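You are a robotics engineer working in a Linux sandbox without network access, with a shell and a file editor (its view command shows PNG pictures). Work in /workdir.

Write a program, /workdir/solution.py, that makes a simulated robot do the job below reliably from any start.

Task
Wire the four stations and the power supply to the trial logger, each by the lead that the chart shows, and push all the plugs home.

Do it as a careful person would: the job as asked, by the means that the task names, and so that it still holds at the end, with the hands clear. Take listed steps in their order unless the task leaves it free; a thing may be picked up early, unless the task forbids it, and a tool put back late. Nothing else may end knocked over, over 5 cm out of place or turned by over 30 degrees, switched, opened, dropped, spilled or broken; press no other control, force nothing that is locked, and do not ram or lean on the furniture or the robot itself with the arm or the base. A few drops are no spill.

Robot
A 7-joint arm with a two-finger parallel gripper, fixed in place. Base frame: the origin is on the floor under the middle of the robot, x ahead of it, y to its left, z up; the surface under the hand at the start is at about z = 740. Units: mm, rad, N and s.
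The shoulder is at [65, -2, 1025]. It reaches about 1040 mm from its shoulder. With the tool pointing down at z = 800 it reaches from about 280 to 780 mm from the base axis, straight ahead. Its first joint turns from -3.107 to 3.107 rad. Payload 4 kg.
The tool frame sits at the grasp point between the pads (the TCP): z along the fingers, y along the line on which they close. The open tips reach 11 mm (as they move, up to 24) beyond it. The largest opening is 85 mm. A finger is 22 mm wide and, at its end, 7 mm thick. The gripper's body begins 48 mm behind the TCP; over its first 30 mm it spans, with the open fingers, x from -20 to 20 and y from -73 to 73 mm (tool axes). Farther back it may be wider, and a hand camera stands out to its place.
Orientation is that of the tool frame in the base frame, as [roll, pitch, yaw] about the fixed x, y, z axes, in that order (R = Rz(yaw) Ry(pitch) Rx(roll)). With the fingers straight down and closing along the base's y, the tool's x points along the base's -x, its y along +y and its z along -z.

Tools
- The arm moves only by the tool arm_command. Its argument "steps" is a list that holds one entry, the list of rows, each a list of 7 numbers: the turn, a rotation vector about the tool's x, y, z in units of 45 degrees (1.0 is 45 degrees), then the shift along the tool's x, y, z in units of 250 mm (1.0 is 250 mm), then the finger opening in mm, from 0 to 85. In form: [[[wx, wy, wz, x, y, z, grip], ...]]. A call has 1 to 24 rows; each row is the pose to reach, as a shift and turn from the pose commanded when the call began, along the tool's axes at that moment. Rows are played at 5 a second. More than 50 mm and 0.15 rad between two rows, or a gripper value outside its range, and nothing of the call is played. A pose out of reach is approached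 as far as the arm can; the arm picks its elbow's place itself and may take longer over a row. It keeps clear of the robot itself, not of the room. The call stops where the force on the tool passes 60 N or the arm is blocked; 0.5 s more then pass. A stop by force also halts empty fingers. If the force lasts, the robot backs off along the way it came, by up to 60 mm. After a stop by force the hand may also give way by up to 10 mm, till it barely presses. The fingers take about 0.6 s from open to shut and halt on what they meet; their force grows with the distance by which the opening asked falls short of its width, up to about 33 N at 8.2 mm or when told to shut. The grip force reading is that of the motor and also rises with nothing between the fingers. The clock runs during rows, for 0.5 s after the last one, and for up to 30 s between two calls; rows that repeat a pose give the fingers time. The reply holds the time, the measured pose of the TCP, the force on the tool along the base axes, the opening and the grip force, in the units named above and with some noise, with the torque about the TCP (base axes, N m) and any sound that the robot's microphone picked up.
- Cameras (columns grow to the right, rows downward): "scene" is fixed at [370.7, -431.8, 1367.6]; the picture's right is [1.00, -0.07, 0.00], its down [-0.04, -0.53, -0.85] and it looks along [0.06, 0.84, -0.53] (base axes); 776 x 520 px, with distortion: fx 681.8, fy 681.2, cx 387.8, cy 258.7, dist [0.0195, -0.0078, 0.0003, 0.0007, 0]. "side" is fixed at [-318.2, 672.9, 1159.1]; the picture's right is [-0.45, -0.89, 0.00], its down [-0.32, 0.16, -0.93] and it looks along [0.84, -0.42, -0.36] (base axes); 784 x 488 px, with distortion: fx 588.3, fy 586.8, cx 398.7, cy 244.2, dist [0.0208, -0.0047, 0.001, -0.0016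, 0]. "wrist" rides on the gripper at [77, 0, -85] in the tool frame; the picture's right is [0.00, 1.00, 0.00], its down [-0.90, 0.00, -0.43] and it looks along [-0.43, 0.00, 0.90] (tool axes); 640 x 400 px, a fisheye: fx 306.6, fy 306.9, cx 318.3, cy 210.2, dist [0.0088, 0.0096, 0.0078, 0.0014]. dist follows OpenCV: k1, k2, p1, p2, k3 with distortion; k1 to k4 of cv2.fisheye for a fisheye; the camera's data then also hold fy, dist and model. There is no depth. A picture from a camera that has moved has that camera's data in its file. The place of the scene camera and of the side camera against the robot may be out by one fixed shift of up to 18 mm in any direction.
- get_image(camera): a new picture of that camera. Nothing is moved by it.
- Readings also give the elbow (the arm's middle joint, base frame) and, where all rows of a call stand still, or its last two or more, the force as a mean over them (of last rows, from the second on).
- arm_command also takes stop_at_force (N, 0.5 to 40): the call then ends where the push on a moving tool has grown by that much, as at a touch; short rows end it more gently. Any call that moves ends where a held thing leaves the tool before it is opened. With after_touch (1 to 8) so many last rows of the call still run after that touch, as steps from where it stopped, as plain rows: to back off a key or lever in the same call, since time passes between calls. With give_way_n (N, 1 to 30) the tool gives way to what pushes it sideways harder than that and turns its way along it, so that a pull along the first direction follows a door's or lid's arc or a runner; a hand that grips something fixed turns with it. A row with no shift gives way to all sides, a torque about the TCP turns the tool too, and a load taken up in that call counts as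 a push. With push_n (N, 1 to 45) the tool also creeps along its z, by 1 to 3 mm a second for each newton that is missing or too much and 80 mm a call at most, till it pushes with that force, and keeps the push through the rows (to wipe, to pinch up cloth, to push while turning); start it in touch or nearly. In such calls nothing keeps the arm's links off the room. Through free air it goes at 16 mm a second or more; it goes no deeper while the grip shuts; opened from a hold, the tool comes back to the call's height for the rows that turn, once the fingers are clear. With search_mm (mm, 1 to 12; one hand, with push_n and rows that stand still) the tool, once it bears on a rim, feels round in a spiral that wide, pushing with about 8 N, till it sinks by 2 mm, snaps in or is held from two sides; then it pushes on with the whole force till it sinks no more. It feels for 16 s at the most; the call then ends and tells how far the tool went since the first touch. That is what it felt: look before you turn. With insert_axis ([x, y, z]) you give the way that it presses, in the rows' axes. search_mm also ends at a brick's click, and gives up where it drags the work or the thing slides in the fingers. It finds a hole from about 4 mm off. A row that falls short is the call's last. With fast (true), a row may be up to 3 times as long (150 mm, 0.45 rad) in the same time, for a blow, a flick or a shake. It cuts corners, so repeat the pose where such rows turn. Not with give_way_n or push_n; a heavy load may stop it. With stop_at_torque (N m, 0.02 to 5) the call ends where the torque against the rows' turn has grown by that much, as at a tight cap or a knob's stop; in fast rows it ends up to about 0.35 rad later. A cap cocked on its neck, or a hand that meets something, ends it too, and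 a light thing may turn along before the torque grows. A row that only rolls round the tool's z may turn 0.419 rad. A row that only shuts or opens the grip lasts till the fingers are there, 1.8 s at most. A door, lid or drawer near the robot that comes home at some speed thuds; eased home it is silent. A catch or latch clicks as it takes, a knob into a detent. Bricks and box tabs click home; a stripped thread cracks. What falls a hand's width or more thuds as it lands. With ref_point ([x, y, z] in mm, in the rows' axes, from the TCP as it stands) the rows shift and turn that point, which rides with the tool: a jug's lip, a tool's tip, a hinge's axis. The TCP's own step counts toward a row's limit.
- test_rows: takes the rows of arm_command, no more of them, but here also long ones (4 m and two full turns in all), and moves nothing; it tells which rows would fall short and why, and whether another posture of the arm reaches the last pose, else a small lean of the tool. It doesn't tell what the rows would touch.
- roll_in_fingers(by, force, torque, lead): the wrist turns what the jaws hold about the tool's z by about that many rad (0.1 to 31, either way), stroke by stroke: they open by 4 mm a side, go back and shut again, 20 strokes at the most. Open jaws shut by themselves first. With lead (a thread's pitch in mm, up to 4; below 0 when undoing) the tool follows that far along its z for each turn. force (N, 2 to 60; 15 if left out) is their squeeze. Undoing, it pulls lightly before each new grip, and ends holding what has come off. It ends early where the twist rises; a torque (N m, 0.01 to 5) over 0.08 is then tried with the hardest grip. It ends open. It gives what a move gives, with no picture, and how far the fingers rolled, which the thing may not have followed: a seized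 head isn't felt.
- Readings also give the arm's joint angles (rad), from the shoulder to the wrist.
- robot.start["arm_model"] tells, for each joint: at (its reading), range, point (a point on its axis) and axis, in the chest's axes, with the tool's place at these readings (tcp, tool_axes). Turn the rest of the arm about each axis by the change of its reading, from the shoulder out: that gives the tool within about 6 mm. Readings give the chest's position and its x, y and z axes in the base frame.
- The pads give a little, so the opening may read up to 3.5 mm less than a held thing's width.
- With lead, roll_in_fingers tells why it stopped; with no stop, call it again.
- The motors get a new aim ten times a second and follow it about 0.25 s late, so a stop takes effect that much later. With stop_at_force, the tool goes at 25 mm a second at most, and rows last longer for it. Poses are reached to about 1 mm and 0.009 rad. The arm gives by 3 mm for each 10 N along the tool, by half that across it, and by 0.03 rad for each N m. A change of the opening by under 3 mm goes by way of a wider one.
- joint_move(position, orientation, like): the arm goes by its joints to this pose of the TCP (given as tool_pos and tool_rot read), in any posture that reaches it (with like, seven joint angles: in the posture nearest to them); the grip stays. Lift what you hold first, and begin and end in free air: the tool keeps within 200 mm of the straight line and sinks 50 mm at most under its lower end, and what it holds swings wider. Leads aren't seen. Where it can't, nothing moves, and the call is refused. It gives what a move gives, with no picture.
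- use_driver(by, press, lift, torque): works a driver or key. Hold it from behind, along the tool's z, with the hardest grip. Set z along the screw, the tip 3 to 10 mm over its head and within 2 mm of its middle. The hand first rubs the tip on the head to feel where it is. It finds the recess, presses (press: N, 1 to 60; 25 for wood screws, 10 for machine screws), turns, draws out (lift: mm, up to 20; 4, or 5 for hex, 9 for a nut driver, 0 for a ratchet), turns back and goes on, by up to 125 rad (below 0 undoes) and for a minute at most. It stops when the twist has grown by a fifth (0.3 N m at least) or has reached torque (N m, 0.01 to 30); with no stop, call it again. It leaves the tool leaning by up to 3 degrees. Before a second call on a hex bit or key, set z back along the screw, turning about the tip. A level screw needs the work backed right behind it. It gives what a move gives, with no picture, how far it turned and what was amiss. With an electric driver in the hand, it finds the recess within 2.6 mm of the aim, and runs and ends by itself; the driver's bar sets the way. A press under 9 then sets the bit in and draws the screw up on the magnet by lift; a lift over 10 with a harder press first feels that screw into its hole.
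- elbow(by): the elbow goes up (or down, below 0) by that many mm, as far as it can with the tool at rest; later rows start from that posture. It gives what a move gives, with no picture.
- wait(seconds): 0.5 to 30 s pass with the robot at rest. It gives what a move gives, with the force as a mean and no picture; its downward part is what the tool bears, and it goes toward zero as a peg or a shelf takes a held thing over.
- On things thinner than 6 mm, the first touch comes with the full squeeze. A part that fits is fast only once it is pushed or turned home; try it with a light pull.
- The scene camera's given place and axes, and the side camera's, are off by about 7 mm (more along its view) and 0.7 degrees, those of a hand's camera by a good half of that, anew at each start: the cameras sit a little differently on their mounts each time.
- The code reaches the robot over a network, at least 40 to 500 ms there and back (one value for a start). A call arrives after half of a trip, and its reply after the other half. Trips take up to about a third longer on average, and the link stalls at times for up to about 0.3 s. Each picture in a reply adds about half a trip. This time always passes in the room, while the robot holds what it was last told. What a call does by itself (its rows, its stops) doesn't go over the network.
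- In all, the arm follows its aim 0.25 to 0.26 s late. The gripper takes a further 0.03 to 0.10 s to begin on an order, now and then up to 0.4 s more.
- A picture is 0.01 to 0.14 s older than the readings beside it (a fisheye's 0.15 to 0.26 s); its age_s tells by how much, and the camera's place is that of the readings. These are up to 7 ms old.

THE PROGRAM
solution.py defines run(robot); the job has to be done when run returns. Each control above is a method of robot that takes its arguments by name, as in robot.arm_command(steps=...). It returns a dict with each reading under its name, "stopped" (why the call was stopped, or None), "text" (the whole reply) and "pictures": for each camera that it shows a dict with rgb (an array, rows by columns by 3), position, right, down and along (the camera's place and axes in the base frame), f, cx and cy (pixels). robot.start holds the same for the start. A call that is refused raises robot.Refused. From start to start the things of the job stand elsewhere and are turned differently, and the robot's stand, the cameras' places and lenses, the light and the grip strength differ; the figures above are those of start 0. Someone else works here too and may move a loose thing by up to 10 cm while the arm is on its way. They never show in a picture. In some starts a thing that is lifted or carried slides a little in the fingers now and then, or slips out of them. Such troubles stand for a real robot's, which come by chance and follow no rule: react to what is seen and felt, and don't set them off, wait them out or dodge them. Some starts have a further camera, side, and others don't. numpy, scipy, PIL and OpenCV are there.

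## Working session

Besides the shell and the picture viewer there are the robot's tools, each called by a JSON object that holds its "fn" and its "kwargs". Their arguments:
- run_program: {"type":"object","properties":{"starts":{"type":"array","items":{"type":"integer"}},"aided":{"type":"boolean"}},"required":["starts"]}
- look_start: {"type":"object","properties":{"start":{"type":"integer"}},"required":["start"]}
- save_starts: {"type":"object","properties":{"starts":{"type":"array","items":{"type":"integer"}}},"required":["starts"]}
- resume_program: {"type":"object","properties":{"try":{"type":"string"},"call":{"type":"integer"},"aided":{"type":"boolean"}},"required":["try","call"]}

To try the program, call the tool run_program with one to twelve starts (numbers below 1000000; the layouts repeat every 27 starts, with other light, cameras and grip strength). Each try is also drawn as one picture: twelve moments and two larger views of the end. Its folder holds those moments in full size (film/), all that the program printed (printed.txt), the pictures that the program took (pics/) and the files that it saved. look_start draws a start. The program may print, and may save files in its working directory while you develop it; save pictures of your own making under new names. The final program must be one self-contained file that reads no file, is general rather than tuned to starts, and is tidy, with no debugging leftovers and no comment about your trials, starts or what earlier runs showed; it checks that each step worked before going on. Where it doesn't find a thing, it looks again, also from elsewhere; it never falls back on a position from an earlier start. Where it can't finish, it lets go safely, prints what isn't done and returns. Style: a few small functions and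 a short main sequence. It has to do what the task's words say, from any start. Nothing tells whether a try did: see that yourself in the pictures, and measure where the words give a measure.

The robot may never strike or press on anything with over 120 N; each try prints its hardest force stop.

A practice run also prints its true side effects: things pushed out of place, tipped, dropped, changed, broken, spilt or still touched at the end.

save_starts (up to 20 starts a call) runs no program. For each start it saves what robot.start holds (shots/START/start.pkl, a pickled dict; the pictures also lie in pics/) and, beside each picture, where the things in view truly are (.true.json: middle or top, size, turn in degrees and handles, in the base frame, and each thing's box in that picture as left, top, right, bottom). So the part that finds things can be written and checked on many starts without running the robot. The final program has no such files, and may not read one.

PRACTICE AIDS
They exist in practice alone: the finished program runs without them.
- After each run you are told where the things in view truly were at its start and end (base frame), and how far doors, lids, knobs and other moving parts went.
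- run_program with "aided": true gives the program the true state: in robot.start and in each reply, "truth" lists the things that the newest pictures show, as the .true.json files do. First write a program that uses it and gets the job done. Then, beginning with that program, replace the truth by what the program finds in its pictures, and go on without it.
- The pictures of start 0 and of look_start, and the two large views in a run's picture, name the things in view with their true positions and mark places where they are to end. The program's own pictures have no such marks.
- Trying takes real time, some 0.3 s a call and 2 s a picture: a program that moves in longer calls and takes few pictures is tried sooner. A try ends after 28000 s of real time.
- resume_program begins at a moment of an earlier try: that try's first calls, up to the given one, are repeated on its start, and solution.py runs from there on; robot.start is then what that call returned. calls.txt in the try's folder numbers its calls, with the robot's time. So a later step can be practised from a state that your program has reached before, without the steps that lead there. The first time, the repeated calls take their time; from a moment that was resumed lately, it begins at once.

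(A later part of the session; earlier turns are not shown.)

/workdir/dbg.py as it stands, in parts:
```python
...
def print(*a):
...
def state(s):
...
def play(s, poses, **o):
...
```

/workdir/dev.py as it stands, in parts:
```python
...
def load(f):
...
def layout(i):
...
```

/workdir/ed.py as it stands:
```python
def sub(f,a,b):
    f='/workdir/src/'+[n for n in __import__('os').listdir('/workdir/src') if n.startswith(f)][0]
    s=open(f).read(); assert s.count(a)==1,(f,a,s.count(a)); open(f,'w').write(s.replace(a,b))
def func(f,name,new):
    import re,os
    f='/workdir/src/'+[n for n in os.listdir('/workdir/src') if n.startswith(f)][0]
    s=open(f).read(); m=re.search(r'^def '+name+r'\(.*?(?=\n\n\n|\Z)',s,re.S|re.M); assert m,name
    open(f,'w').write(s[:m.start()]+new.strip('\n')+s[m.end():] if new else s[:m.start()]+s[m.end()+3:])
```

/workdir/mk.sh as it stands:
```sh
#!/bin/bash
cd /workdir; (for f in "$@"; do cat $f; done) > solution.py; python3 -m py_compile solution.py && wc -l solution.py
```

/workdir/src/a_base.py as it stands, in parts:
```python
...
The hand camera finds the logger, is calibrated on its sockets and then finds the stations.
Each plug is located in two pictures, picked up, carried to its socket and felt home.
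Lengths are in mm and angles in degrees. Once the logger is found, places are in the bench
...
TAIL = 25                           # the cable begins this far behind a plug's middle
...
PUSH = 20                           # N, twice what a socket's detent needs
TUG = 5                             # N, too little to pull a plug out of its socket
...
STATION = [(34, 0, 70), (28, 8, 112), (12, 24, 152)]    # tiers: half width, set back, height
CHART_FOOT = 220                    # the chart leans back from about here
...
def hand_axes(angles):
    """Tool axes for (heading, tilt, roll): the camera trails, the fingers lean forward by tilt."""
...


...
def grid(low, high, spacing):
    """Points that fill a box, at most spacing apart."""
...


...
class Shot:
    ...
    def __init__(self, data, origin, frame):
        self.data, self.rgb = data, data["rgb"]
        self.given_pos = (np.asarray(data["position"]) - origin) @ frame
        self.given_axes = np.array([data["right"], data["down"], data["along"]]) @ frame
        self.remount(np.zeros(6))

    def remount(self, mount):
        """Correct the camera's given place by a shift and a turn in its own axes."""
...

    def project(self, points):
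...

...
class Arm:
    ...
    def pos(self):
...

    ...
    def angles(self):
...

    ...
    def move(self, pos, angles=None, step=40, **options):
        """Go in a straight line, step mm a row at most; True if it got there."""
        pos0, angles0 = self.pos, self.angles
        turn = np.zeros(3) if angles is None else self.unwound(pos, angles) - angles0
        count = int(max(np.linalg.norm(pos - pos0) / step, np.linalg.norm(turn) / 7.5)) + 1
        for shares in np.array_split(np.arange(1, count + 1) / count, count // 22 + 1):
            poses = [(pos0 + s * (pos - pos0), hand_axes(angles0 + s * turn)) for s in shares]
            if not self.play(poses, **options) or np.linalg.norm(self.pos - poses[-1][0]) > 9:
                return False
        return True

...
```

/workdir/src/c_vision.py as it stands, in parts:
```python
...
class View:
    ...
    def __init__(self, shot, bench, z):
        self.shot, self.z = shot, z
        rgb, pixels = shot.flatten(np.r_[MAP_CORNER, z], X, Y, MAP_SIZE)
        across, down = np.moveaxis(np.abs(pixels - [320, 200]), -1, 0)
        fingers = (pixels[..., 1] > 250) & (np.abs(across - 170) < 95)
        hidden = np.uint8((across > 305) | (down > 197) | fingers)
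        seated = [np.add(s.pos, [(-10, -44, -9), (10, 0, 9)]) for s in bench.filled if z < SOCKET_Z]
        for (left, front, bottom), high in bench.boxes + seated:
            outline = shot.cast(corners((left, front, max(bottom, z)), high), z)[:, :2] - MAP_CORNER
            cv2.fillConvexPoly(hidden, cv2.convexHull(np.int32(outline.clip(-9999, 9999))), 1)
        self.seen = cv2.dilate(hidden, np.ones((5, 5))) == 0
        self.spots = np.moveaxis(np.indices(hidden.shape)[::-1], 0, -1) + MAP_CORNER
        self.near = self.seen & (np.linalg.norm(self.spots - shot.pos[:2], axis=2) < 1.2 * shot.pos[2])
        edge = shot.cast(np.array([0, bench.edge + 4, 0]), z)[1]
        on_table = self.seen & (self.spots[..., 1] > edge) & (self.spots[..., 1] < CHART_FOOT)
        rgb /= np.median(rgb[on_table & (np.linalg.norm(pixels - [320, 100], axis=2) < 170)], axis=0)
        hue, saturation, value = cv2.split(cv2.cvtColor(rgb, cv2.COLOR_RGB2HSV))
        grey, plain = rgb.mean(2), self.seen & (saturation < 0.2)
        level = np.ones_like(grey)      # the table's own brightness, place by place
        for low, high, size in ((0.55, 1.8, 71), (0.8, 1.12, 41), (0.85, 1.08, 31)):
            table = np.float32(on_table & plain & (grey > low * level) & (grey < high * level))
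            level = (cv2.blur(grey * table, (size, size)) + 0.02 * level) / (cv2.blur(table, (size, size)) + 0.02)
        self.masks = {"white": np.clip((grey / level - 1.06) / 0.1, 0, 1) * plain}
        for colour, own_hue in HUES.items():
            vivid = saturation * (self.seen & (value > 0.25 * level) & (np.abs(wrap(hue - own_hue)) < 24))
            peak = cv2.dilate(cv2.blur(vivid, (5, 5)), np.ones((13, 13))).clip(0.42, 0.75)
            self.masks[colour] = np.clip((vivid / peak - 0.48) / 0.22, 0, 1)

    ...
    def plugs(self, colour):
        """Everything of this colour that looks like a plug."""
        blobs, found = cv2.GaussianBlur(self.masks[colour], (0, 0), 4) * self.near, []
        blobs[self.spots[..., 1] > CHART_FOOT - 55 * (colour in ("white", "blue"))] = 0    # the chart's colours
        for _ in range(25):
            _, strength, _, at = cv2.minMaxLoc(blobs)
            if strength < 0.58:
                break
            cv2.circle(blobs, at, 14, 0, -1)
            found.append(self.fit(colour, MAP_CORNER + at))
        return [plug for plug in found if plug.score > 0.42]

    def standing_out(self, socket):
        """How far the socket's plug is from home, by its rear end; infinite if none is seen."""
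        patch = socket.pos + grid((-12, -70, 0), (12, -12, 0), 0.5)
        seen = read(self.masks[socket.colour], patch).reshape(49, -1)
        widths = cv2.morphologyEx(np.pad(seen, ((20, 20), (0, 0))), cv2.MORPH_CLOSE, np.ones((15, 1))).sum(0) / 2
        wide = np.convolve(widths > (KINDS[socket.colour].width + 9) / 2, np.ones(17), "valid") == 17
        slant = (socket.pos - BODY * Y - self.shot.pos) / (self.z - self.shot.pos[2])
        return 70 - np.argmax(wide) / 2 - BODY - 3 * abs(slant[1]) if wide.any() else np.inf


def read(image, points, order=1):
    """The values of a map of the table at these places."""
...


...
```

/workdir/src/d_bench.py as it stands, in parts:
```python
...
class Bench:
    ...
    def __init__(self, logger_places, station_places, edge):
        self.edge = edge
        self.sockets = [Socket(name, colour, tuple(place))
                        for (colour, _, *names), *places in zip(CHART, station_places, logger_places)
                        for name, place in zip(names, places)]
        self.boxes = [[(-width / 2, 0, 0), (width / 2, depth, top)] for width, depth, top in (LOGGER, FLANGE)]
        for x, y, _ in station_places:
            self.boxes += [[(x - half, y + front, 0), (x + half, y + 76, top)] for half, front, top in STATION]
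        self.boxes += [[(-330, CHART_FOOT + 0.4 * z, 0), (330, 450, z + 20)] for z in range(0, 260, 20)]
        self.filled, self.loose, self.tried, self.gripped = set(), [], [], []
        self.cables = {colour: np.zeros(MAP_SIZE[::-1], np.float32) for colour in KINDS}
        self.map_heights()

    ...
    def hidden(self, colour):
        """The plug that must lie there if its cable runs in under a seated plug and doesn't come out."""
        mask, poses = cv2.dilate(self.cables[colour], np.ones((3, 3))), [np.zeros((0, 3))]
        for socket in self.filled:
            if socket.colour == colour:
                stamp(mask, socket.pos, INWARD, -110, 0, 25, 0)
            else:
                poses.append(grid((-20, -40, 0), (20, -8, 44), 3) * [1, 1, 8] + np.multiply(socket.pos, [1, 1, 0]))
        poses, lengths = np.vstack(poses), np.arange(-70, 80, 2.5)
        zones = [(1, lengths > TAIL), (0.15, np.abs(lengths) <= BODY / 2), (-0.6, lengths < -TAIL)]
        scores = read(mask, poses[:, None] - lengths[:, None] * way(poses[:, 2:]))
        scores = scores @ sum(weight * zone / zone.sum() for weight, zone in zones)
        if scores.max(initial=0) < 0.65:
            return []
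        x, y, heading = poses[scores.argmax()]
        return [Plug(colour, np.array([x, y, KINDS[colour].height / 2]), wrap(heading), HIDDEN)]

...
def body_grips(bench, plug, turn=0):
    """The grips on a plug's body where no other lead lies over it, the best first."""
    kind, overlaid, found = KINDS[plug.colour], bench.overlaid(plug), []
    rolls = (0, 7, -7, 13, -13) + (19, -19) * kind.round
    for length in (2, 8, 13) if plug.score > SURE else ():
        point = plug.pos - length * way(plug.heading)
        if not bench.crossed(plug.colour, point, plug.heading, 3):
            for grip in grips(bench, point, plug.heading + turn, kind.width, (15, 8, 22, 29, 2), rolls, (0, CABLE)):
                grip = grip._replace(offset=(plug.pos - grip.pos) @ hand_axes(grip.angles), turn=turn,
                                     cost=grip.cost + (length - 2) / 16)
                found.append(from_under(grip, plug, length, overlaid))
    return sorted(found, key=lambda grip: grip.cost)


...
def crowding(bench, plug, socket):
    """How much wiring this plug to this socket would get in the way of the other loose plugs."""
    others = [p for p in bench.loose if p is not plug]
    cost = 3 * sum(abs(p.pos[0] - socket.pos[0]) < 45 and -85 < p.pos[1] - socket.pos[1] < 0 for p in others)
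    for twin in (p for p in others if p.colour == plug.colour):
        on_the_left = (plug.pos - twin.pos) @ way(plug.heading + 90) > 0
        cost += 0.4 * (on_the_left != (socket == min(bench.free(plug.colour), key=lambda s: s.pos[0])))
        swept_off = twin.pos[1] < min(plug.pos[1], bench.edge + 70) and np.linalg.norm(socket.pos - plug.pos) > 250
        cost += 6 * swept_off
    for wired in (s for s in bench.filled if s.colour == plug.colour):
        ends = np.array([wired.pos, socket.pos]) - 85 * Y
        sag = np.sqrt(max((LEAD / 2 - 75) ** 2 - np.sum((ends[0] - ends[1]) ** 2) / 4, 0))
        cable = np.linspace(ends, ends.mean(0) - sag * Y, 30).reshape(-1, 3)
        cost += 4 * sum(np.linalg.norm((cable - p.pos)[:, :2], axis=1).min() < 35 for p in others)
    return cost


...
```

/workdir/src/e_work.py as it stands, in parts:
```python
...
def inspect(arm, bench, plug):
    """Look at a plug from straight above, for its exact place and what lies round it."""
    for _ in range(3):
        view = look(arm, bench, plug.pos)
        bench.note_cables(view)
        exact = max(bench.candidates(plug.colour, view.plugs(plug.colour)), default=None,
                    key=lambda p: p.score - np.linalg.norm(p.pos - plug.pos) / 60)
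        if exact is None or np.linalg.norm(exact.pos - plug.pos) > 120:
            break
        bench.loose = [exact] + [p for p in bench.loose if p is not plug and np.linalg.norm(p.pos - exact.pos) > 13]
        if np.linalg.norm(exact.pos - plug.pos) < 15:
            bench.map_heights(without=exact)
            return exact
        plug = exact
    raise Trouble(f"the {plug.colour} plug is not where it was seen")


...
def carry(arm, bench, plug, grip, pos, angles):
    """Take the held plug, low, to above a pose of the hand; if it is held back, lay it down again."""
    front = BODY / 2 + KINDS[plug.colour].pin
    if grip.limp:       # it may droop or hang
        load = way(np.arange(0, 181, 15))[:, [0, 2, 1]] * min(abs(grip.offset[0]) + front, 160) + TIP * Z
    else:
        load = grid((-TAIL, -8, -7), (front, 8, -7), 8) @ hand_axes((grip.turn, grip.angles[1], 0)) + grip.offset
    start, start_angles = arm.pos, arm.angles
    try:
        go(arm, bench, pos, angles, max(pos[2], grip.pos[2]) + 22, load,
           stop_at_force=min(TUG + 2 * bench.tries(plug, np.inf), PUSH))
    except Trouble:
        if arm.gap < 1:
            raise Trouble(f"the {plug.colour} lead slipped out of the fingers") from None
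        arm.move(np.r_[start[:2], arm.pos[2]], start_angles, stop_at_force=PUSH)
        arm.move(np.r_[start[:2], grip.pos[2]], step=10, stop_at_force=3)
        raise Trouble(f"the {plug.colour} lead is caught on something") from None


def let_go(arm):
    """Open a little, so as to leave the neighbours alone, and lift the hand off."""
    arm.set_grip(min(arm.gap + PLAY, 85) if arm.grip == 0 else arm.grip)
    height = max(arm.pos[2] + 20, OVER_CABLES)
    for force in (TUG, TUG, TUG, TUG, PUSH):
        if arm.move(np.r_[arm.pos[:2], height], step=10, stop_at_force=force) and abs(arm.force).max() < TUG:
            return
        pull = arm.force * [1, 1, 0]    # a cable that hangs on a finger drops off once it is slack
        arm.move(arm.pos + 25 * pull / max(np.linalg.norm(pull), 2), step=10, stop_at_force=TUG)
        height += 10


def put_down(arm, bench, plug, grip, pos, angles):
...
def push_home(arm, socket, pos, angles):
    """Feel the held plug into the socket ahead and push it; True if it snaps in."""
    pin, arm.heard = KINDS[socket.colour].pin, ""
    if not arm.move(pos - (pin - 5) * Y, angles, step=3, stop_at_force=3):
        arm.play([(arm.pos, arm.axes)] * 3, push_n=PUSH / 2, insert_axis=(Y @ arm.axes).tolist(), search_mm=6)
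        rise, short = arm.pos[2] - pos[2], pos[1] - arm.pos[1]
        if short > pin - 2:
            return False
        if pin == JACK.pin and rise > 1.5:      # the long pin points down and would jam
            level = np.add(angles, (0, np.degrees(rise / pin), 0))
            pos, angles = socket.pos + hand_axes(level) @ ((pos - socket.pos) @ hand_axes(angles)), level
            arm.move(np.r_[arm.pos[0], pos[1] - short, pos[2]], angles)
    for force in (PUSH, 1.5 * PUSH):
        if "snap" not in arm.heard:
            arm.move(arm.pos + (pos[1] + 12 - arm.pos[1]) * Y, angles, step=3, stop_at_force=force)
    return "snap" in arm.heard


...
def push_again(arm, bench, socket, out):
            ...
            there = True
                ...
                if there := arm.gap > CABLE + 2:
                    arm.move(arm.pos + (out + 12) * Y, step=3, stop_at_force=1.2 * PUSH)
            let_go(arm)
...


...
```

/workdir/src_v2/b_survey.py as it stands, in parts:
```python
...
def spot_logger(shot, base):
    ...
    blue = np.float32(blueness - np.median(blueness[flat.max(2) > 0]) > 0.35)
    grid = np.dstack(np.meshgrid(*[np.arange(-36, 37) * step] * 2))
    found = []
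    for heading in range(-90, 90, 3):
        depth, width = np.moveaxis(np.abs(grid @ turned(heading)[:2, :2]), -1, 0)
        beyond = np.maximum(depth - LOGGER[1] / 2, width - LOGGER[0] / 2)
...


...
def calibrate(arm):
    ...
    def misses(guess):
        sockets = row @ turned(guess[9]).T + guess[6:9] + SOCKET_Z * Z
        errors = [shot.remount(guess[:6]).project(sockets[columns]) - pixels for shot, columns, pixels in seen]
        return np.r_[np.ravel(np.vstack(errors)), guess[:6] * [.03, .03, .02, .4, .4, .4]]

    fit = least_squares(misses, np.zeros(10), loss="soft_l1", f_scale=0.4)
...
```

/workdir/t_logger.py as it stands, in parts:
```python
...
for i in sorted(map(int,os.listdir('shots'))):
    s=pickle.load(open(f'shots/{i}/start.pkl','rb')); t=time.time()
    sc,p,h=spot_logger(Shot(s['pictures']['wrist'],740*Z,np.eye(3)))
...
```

View /workdir/view/a.png

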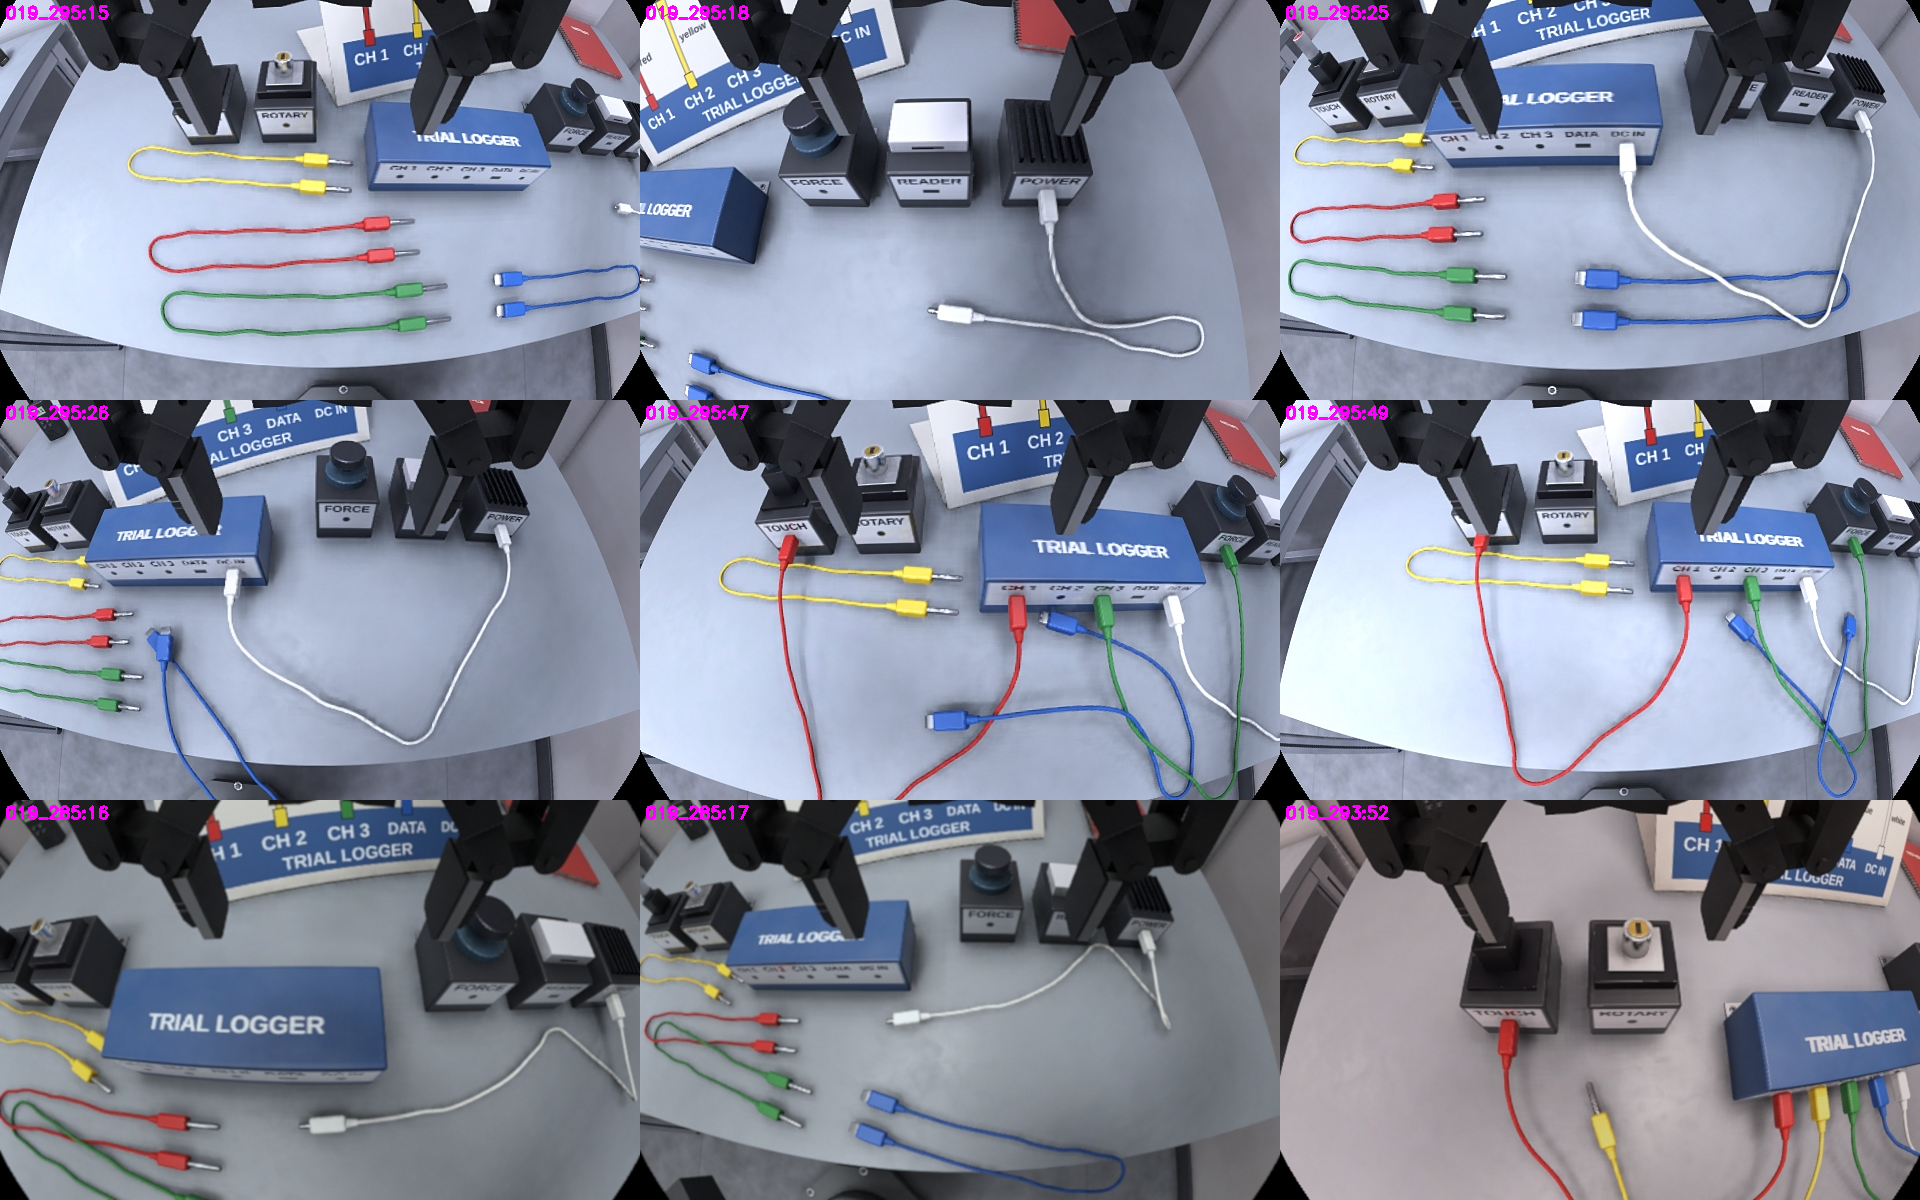

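```bash
cd /workdir; grep -E 't(139|152|173|17[4-9]) p' runs/019_start295/log.txt | cut -c1-200; grep -n "15[0-9]\.[0-9] s" runs/019_start295/calls.txt; sed -n 1,400p runs/019_start295/printed.txt | head -5; grep -h "push_home.*snap" runs/019*/log.txt | grep -vc stopped;  grep -h "push_home.*snap" runs/019*/log.txt | grep -c stopped; grep -h "push_home.*snap" runs/019*/log.txt | cut -d' ' -f1 | sed 's/<transfer.*//' | sort | uniq -c; grep -oh '\] [a-z][a-z ,]* ' runs/019*/log.txt | sort | uniq -c | sort -rn | head -12
```

```text
move<go<travel<look t139 p[-167.5  -67.1  233.8] a[90.  -0.2  0.2] F[-0.5 -0.1 -0.3] gap 84.8 q[ 0.4  0.8 -1.3  1.4 -2.3 -1.5 -0.9]   
move<go<travel<look t152 p[317.2  42.8 176.9] a[90.2  0.3 -0.7] F[-0.3  0.6  0. ] gap 84.8 q[ 0.1  1.2 -1.2  0.4 -2.  -1.7  0.4]   
48:48 152.2 s arm_command
49:49 153.9 s arm_command
50:50 155.6 s arm_command
51:51 158.0 s arm_command
52:52 159.2 s get_image
331:331 1150.3 s arm_command
All ten plugs are home.
12
108
     86 move<push_home
     34 push_home
   2782 ] gap 
     76 ] snap  stopped in row 
     56 ] stopped in row 
     34 ] snap 
     10 ] snap  
      1 ] pop  
```

```bash
cd /workdir; cat > /tmp/e8.py <<'EOF'
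import sys; sys.path.insert(0,'/workdir')
from ed import *
sub('a','poses[-1][0]) > 9:','poses[-1][0]) > 14:')
sub('e','''            arm.move(arm.pos + (pos[1] + 12 - arm.pos[1]) * Y, angles, step=3, stop_at_force=force)
    return "snap" in arm.heard
''','''            arm.move(arm.pos + (pos[1] + force - arm.pos[1]) * Y, angles, step=3, stop_at_force=force)
    if "snap" in arm.heard:
        return True
    return arm.pos[1] > pos[1] - 2.5 and not arm.move(arm.pos - 9 * Y, step=1.5, stop_at_force=TUG - 1)
''')
sub('e','True if it snaps in.','True if it snaps in or withstands a light pull.')
sub('e','''        pull = arm.force * [1, 1, 0]    # a cable that hangs on a finger drops off once it is slack
        arm.move(arm.pos + 25 * pull / max(np.linalg.norm(pull), 2), step=10, stop_at_force=TUG)
        height += 10
''','''        pull = arm.force * [1, 1, 0]
        if np.linalg.norm(pull) > TUG / 2:      # a cable that hangs on a finger drops off once it is slack
            arm.move(arm.pos + 25 * pull / np.linalg.norm(pull), step=10, stop_at_force=TUG)
            height += 10
''')
sub('e','(TUG, TUG, TUG, TUG, PUSH)','(TUG, TUG, TUG, 2 * TUG, PUSH)')
sub('e','arm.move(arm.pos + (out + 12) * Y, step=3, stop_at_force=1.2 * PUSH)','arm.move(arm.pos + (out + 20) * Y, step=3, stop_at_force=1.2 * PUSH)')
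EOF
python3 /tmp/e8.py; grep -h "push_home.*snap.*stopped" runs/019*/log.txt | grep ^move | sed 's/.*F\[/F[/; s/ q\[.*\]//' | cut -c1-60 | head -20; awk 'length>110 {print FILENAME": "FNR": "length}' src/*.py
```

```text
F[-0.9 -2.5 -0.8] gap 14.1 snap  stopped in row 13: the forc
F[ 2.4 -2.5 -2.5] gap 14.0 snap  stopped in row 14: the forc
F[ 0.7 -1.1 -1.2] gap 13.8 snap  stopped in row 13: the forc
F[-1.7 -3.7 -1.2] gap 14.3 snap  stopped in row 13: the forc
F[-1.4 -1.4 -1. ] gap 14.2 snap  stopped in row 13: the forc
F[-0.3 -2.  -1.9] gap 14.0 snap  stopped in row 13: the forc
F[-1.6 -0.4 -1.3] gap 13.8 snap  stopped in row 13: the forc
F[-0.9 -0.9 -0.8] gap 14.1 snap  stopped in row 13: the forc
F[-1.1 -0.1 -3.2] gap 14.0 snap  stopped in row 13: the forc
F[-0.3 -1.4  0.1] gap 16.6 snap  stopped in row 5: the force
F[-2.1 -1.1 -0.5] gap 14.1 snap  stopped in row 13: the forc
F[-3.3 -2.5 -0.8] gap 13.8 snap  stopped in row 13: the forc
F[ 0.6 -1.3 -2.6] gap 14.0 snap  stopped in row 13: the forc
F[ 0.2 -0.9 -1.7] gap 14.1 snap  stopped in row 13: the forc
F[ 3.1 -2.3 -1.5] gap 14.1 snap  stopped in row 7: the force
F[ 0.3 -1.6  0.2] gap 13.7 snap  stopped in row 13: the forc
F[ 0.1 -0.4 -1.6] gap 14.3 snap  stopped in row 13: the forc
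F[-0.2 -0.5  1. ] gap 13.9 snap  stopped in row 13: the forc
F[ 1.9 -4.1 -0.3] gap 14.0 snap  stopped in row 13: the forc
F[ 0.2 -3.1 -2. ] gap 14.0 snap  stopped in row 13: the forc
src/b_survey.py: 100: 111
src/c_vision.py: 27: 114
src/c_vision.py: 58: 112
src/c_vision.py: 71: 113
src/d_bench.py: 13: 111
src/d_bench.py: 76: 115
src/d_bench.py: 160: 116
src/d_bench.py: 231: 115
src/e_work.py: 70: 116
src/e_work.py: 111: 113
src/e_work.py: 146: 111
```

```bash
cd /workdir; cat > /tmp/e9.py <<'EOF'
import sys; sys.path.insert(0,'/workdir')
from ed import *
sub('e','''    return arm.pos[1] > pos[1] - 2.5 and not arm.move(arm.pos - 9 * Y, step=1.5, stop_at_force=TUG - 1)
''','''    fast = arm.pos[1] > pos[1] - 2.5 and not arm.move(arm.pos - 9 * Y, step=1, stop_at_force=TUG - 1)
    return fast and "pop" not in arm.heard
''')
EOF
python3 /tmp/e9.py; ls shots | wc -l; python3 - <<'EOF'
import cv2,glob,json,numpy as np
ims=[]
for d in sorted(glob.glob('/workdir/shots/*'),key=lambda s:int(s.split('/')[-1])):
    f=glob.glob(d+'/pics/*scene.png')[0]; T=json.load(open(f.replace('.png','.true.json'))); T=T['things'] if isinstance(T,dict) else T
    c=[t for t in T if 'chart' in t['name']]
    im=cv2.imread(f)
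    if not c: continue
    b=[v for k,v in c[0].items() if 'box' in k][0]; l,t,r,bt=map(int,b)
    crop=cv2.resize(im[max(t,0):bt,max(l,0):r],(235,170)); cv2.putText(crop,d.split('/')[-1],(2,165),0,.5,(255,0,255),2); ims.append(crop)
print(len(ims)); ims=ims[:48]
while len(ims)%8: ims.append(ims[0]*0)
cv2.imwrite('/workdir/view/a.png',np.vstack([np.hstack(ims[i:i+8]) for i in range(0,len(ims),8)]))
EOF
```

```text
67
4
```

View /workdir/view/a.png

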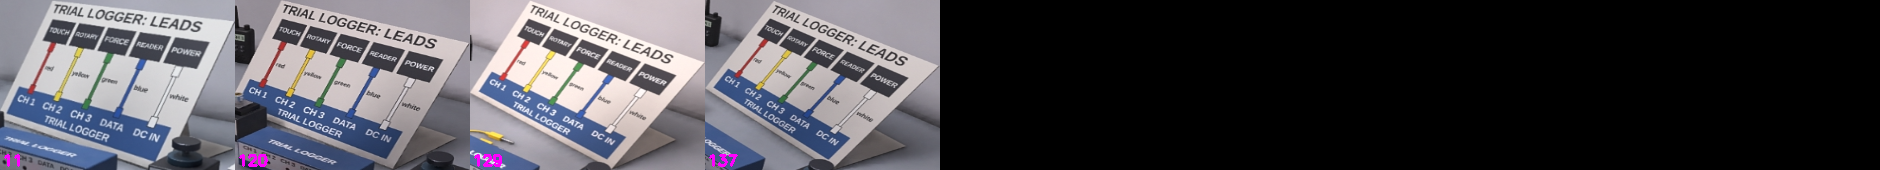

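```bash
cd /workdir; python3 - <<'EOF'
from dev import *
ims=[]
for i in list(range(27))+[100,113,126,139,131]:
    S=pickle.load(open(f'shots/{i}/start.pkl','rb')); d=S['pictures']['scene']; o,fr,_=layout(i)
    P=o+np.array([[-380,130,330],[470,130,330],[-380,0,0],[470,0,0],[0,330,330]])@fr.T
    c=(P-d['position'])@np.array([d['right'],d['down'],d['along']]).T; u=c[:,:2]/c[:,2:]*d['f']+[d['cx'],d['cy']]
    l,t=np.int32(u.min(0)).clip(0); r,b=np.int32(u.max(0))
    crop=cv2.resize(d['rgb'][t:b,l:r],(320,230),interpolation=cv2.INTER_AREA); cv2.putText(crop,str(i),(2,225),0,.5,(255,0,255),2); ims.append(crop)
while len(ims)%6: ims.append(ims[0]*0)
cv2.imwrite('/workdir/view/a.png',np.vstack([np.hstack(ims[i:i+6]) for i in range(0,len(ims),6)])[...,::-1])
EOF
```

```text
(no output)
```

View /workdir/view/a.png

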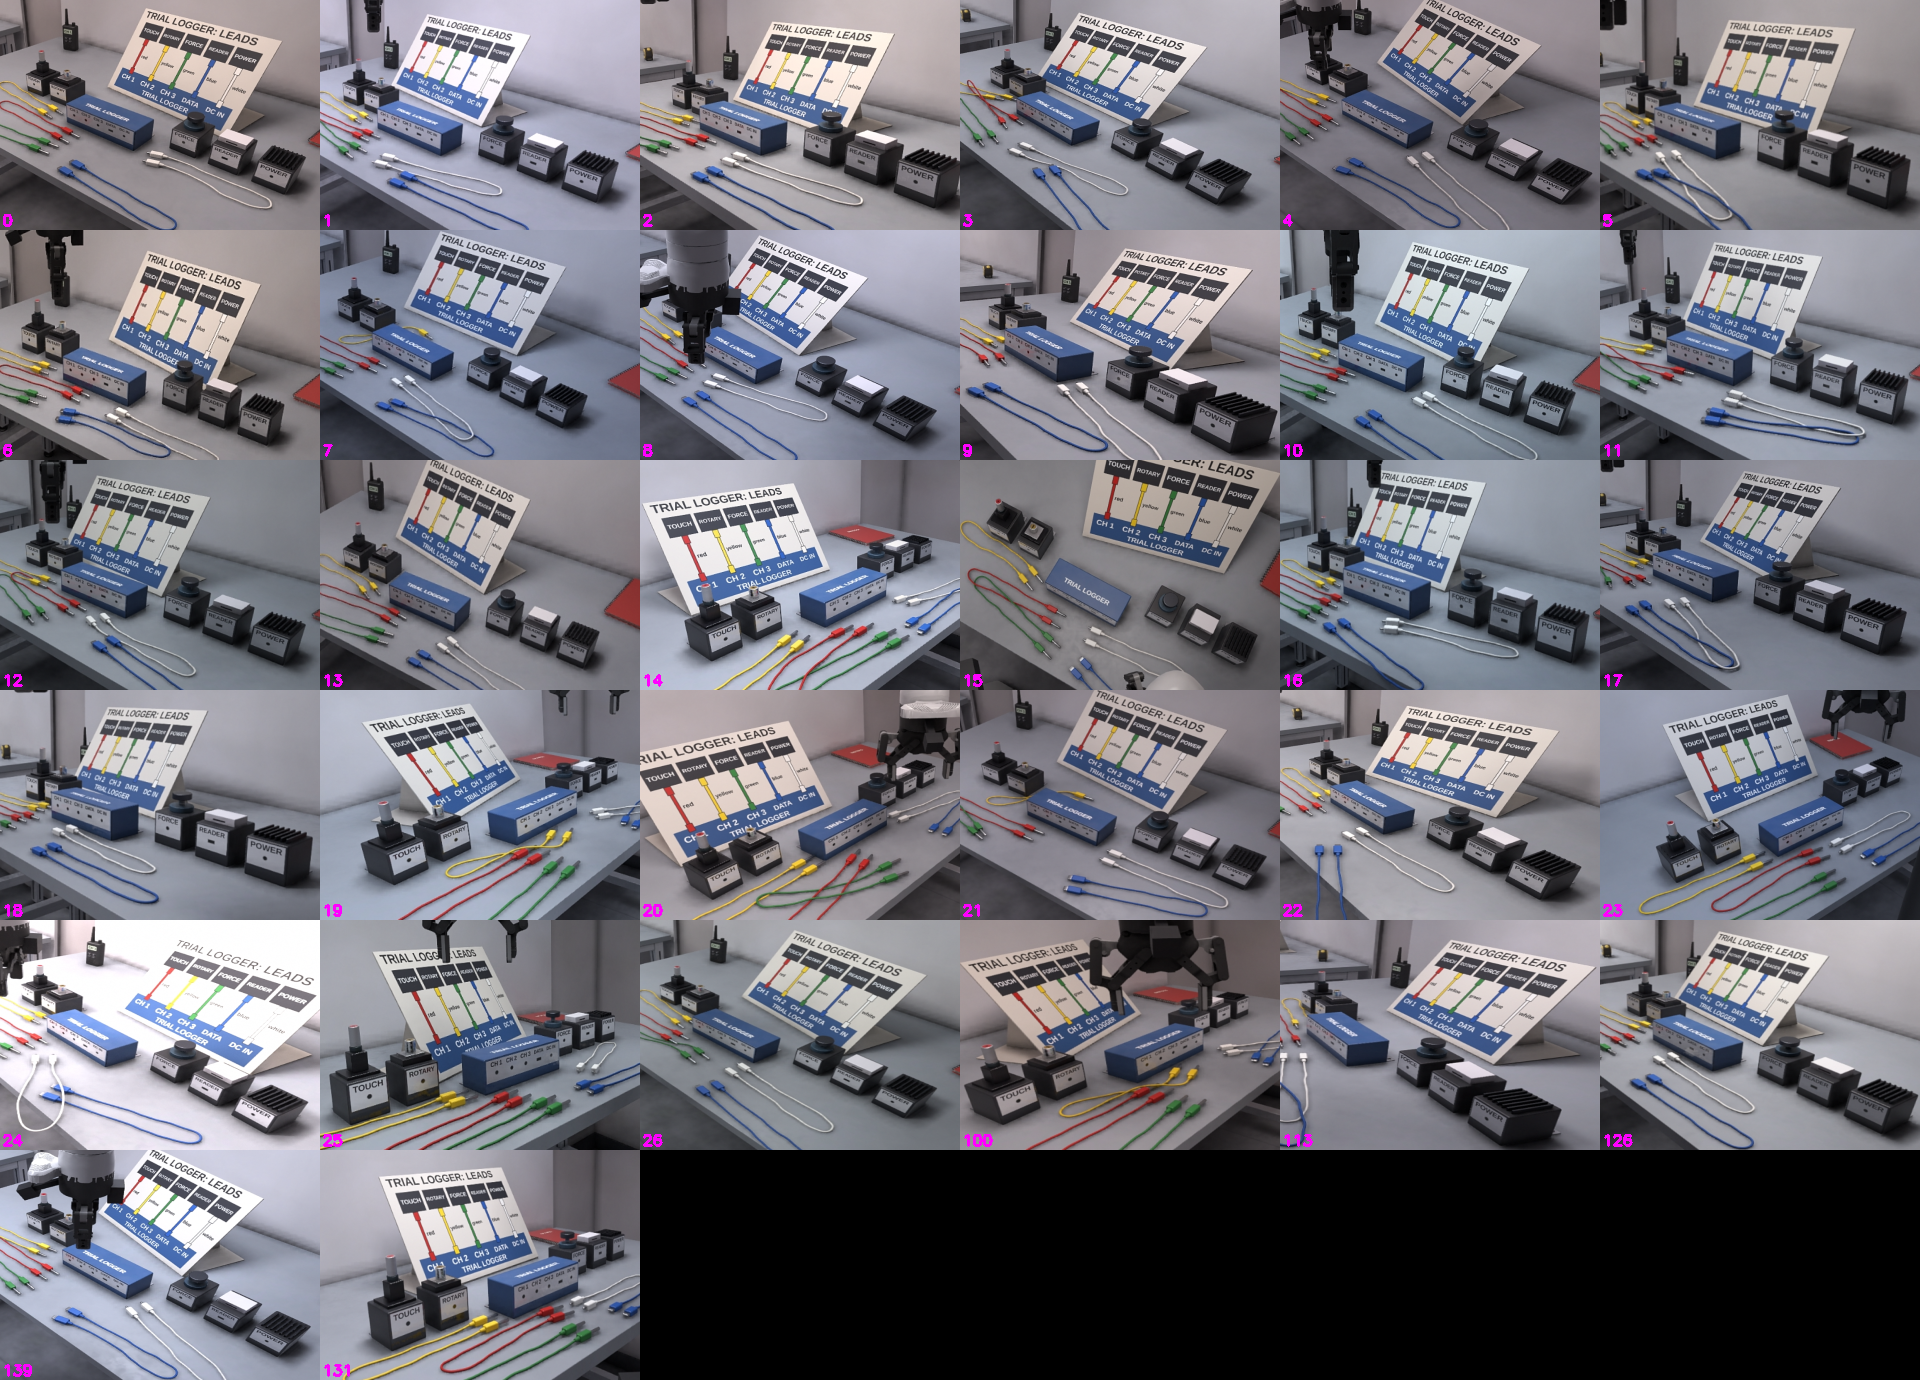

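```bash
cd /workdir; cat > /tmp/e10.py <<'EOF'
import sys; sys.path.insert(0,'/workdir')
from ed import *
sub('b','''        errors = [shot.remount(guess[:6]).project(sockets[columns]) - pixels for shot, columns, pixels in seen]
''','''        errors = [shot.remount(guess[:6]).project(sockets[columns]) - pixels
                  for shot, columns, pixels in seen]
''')
sub('b','''    grid = np.dstack(np.meshgrid(*[np.arange(-36, 37) * step] * 2))''','''    offsets = np.dstack(np.meshgrid(*[np.arange(-36, 37) * step] * 2))''')
sub('b','np.abs(grid @ turned','np.abs(offsets @ turned')
sub('c','''            level = (cv2.blur(grey * table, (size, size)) + 0.02 * level) / (cv2.blur(table, (size, size)) + 0.02)
''','''            total, share = (cv2.blur(image, (size, size)) for image in (grey * table, table))
            level = (total + 0.02 * level) / (share + 0.02)
''')
sub('c','''        blobs[self.spots[..., 1] > CHART_FOOT - 55 * (colour in ("white", "blue"))] = 0    # the chart's colours
''','''        on_chart = self.spots[..., 1] > CHART_FOOT - 55 * (colour in ("white", "blue"))
        blobs[on_chart] = 0
''')
sub('c','''        seen = read(self.masks[socket.colour], patch).reshape(49, -1)
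        widths = cv2.morphologyEx(np.pad(seen, ((20, 20), (0, 0))), cv2.MORPH_CLOSE, np.ones((15, 1))).sum(0) / 2
''','''        seen = np.pad(read(self.masks[socket.colour], patch).reshape(49, -1), ((20, 20), (0, 0)))
        widths = cv2.morphologyEx(seen, cv2.MORPH_CLOSE, np.ones((15, 1))).sum(0) / 2
''')
sub('d','''            self.boxes += [[(x - half, y + front, 0), (x + half, y + 76, top)] for half, front, top in STATION]
''','''            for half, front, top in STATION:
                self.boxes.append([(x - half, y + front, 0), (x + half, y + 76, top)])
''')
sub('d','''                poses.append(grid((-20, -40, 0), (20, -8, 44), 3) * [1, 1, 8] + np.multiply(socket.pos, [1, 1, 0]))
''','''                x, y, _ = socket.pos
                poses += itertools.product(x + np.arange(-21, 22, 3), y - np.arange(8, 42, 3), range(0, 360, 15))
''')
sub('d','''cv2.dilate(self.cables[colour], np.ones((3, 3))), [np.zeros((0, 3))]''','''cv2.dilate(self.cables[colour], np.ones((3, 3))), []''')
sub('d','''poses, lengths = np.vstack(poses), np''','''poses, lengths = np.reshape(poses, (-1, 3)), np''')
sub('d','''x + np.arange(-21, 22, 3), y - np.arange(8, 42, 3), range(0, 360, 15))''','''x + np.r_[-21:22:3], y - np.r_[8:42:3], range(0, 360, 15))''')
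sub('d','''    rolls = (0, 7, -7, 13, -13) + (19, -19) * kind.round
''','''    tilts, rolls = (15, 8, 22, 29, 2), (0, 7, -7, 13, -13) + (19, -19) * kind.round
''')
sub('d','kind.width, (15, 8, 22, 29, 2), rolls','kind.width, tilts, rolls')
sub('d','''        swept_off = twin.pos[1] < min(plug.pos[1], bench.edge + 70) and np.linalg.norm(socket.pos - plug.pos) > 250
        cost += 6 * swept_off
''','''        if twin.pos[1] < min(plug.pos[1], bench.edge + 70) and np.linalg.norm(socket.pos - plug.pos) > 250:
            cost += 6       # the long haul would sweep the other end off the table
''')
sub('e','''        bench.loose = [exact] + [p for p in bench.loose if p is not plug and np.linalg.norm(p.pos - exact.pos) > 13]
''','''        others = [p for p in bench.loose if p is not plug and np.linalg.norm(p.pos - exact.pos) > 13]
        bench.loose = [exact, *others]
''')
sub('e','''        load = grid((-TAIL, -8, -7), (front, 8, -7), 8) @ hand_axes((grip.turn, grip.angles[1], 0)) + grip.offset
''','''        underside = grid((-TAIL, -8, -7), (front, 8, -7), 8)
        load = underside @ hand_axes((grip.turn, grip.angles[1], 0)) + grip.offset
''')
sub('e','''        arm.play([(arm.pos, arm.axes)] * 3, push_n=PUSH / 2, insert_axis=(Y @ arm.axes).tolist(), search_mm=6)
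''','''        arm.play([(arm.pos, arm.axes)] * 3,
                 push_n=PUSH / 2, insert_axis=(Y @ arm.axes).tolist(), search_mm=6)
''')
EOF
python3 /tmp/e10.py;  awk 'length>110 {print FILENAME": "FNR": "$0}' src/*.py; cat > /tmp/t.py <<'EOF'
import sys; sys.path.insert(0,'/workdir')
from dev import *
for k in ('017_262:25','017_262:47','019_289:22','017_262:13'):
    arm,b,p=state(k); t=time.time(); print(b.hidden('white'),time.time()-t)
EOF
python3 /tmp/t.py; ./mk.sh src/*.py dbg.py
```

```text
src/e_work.py: 148:     """Feel the held plug into the socket ahead and push it; True if it snaps in or withstands a light pull."""
[Plug(colour='white', pos=array([ 37., -11.,   7.]), heading=np.float64(150.0), score=0.5)] 0.2618699073791504
[Plug(colour='white', pos=array([ 40., -17.,   7.]), heading=np.float64(150.0), score=0.5)] 0.6195662021636963
[Plug(colour='white', pos=array([ 52., -23.,   7.]), heading=np.float64(150.0), score=0.5)] 0.046919822692871094
[] 0.0014171600341796875
1202 solution.py
```

```bash
cd /workdir; python3 -c "
from ed import *
sub('e','Feel the held plug into the socket ahead and push it; True if it snaps in or withstands a light pull.','Feel the held plug into its socket and push it; True if it snaps in or withstands a light pull.')"; ./mk.sh src/*.py dbg.py
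```

```text
1202 solution.py
```

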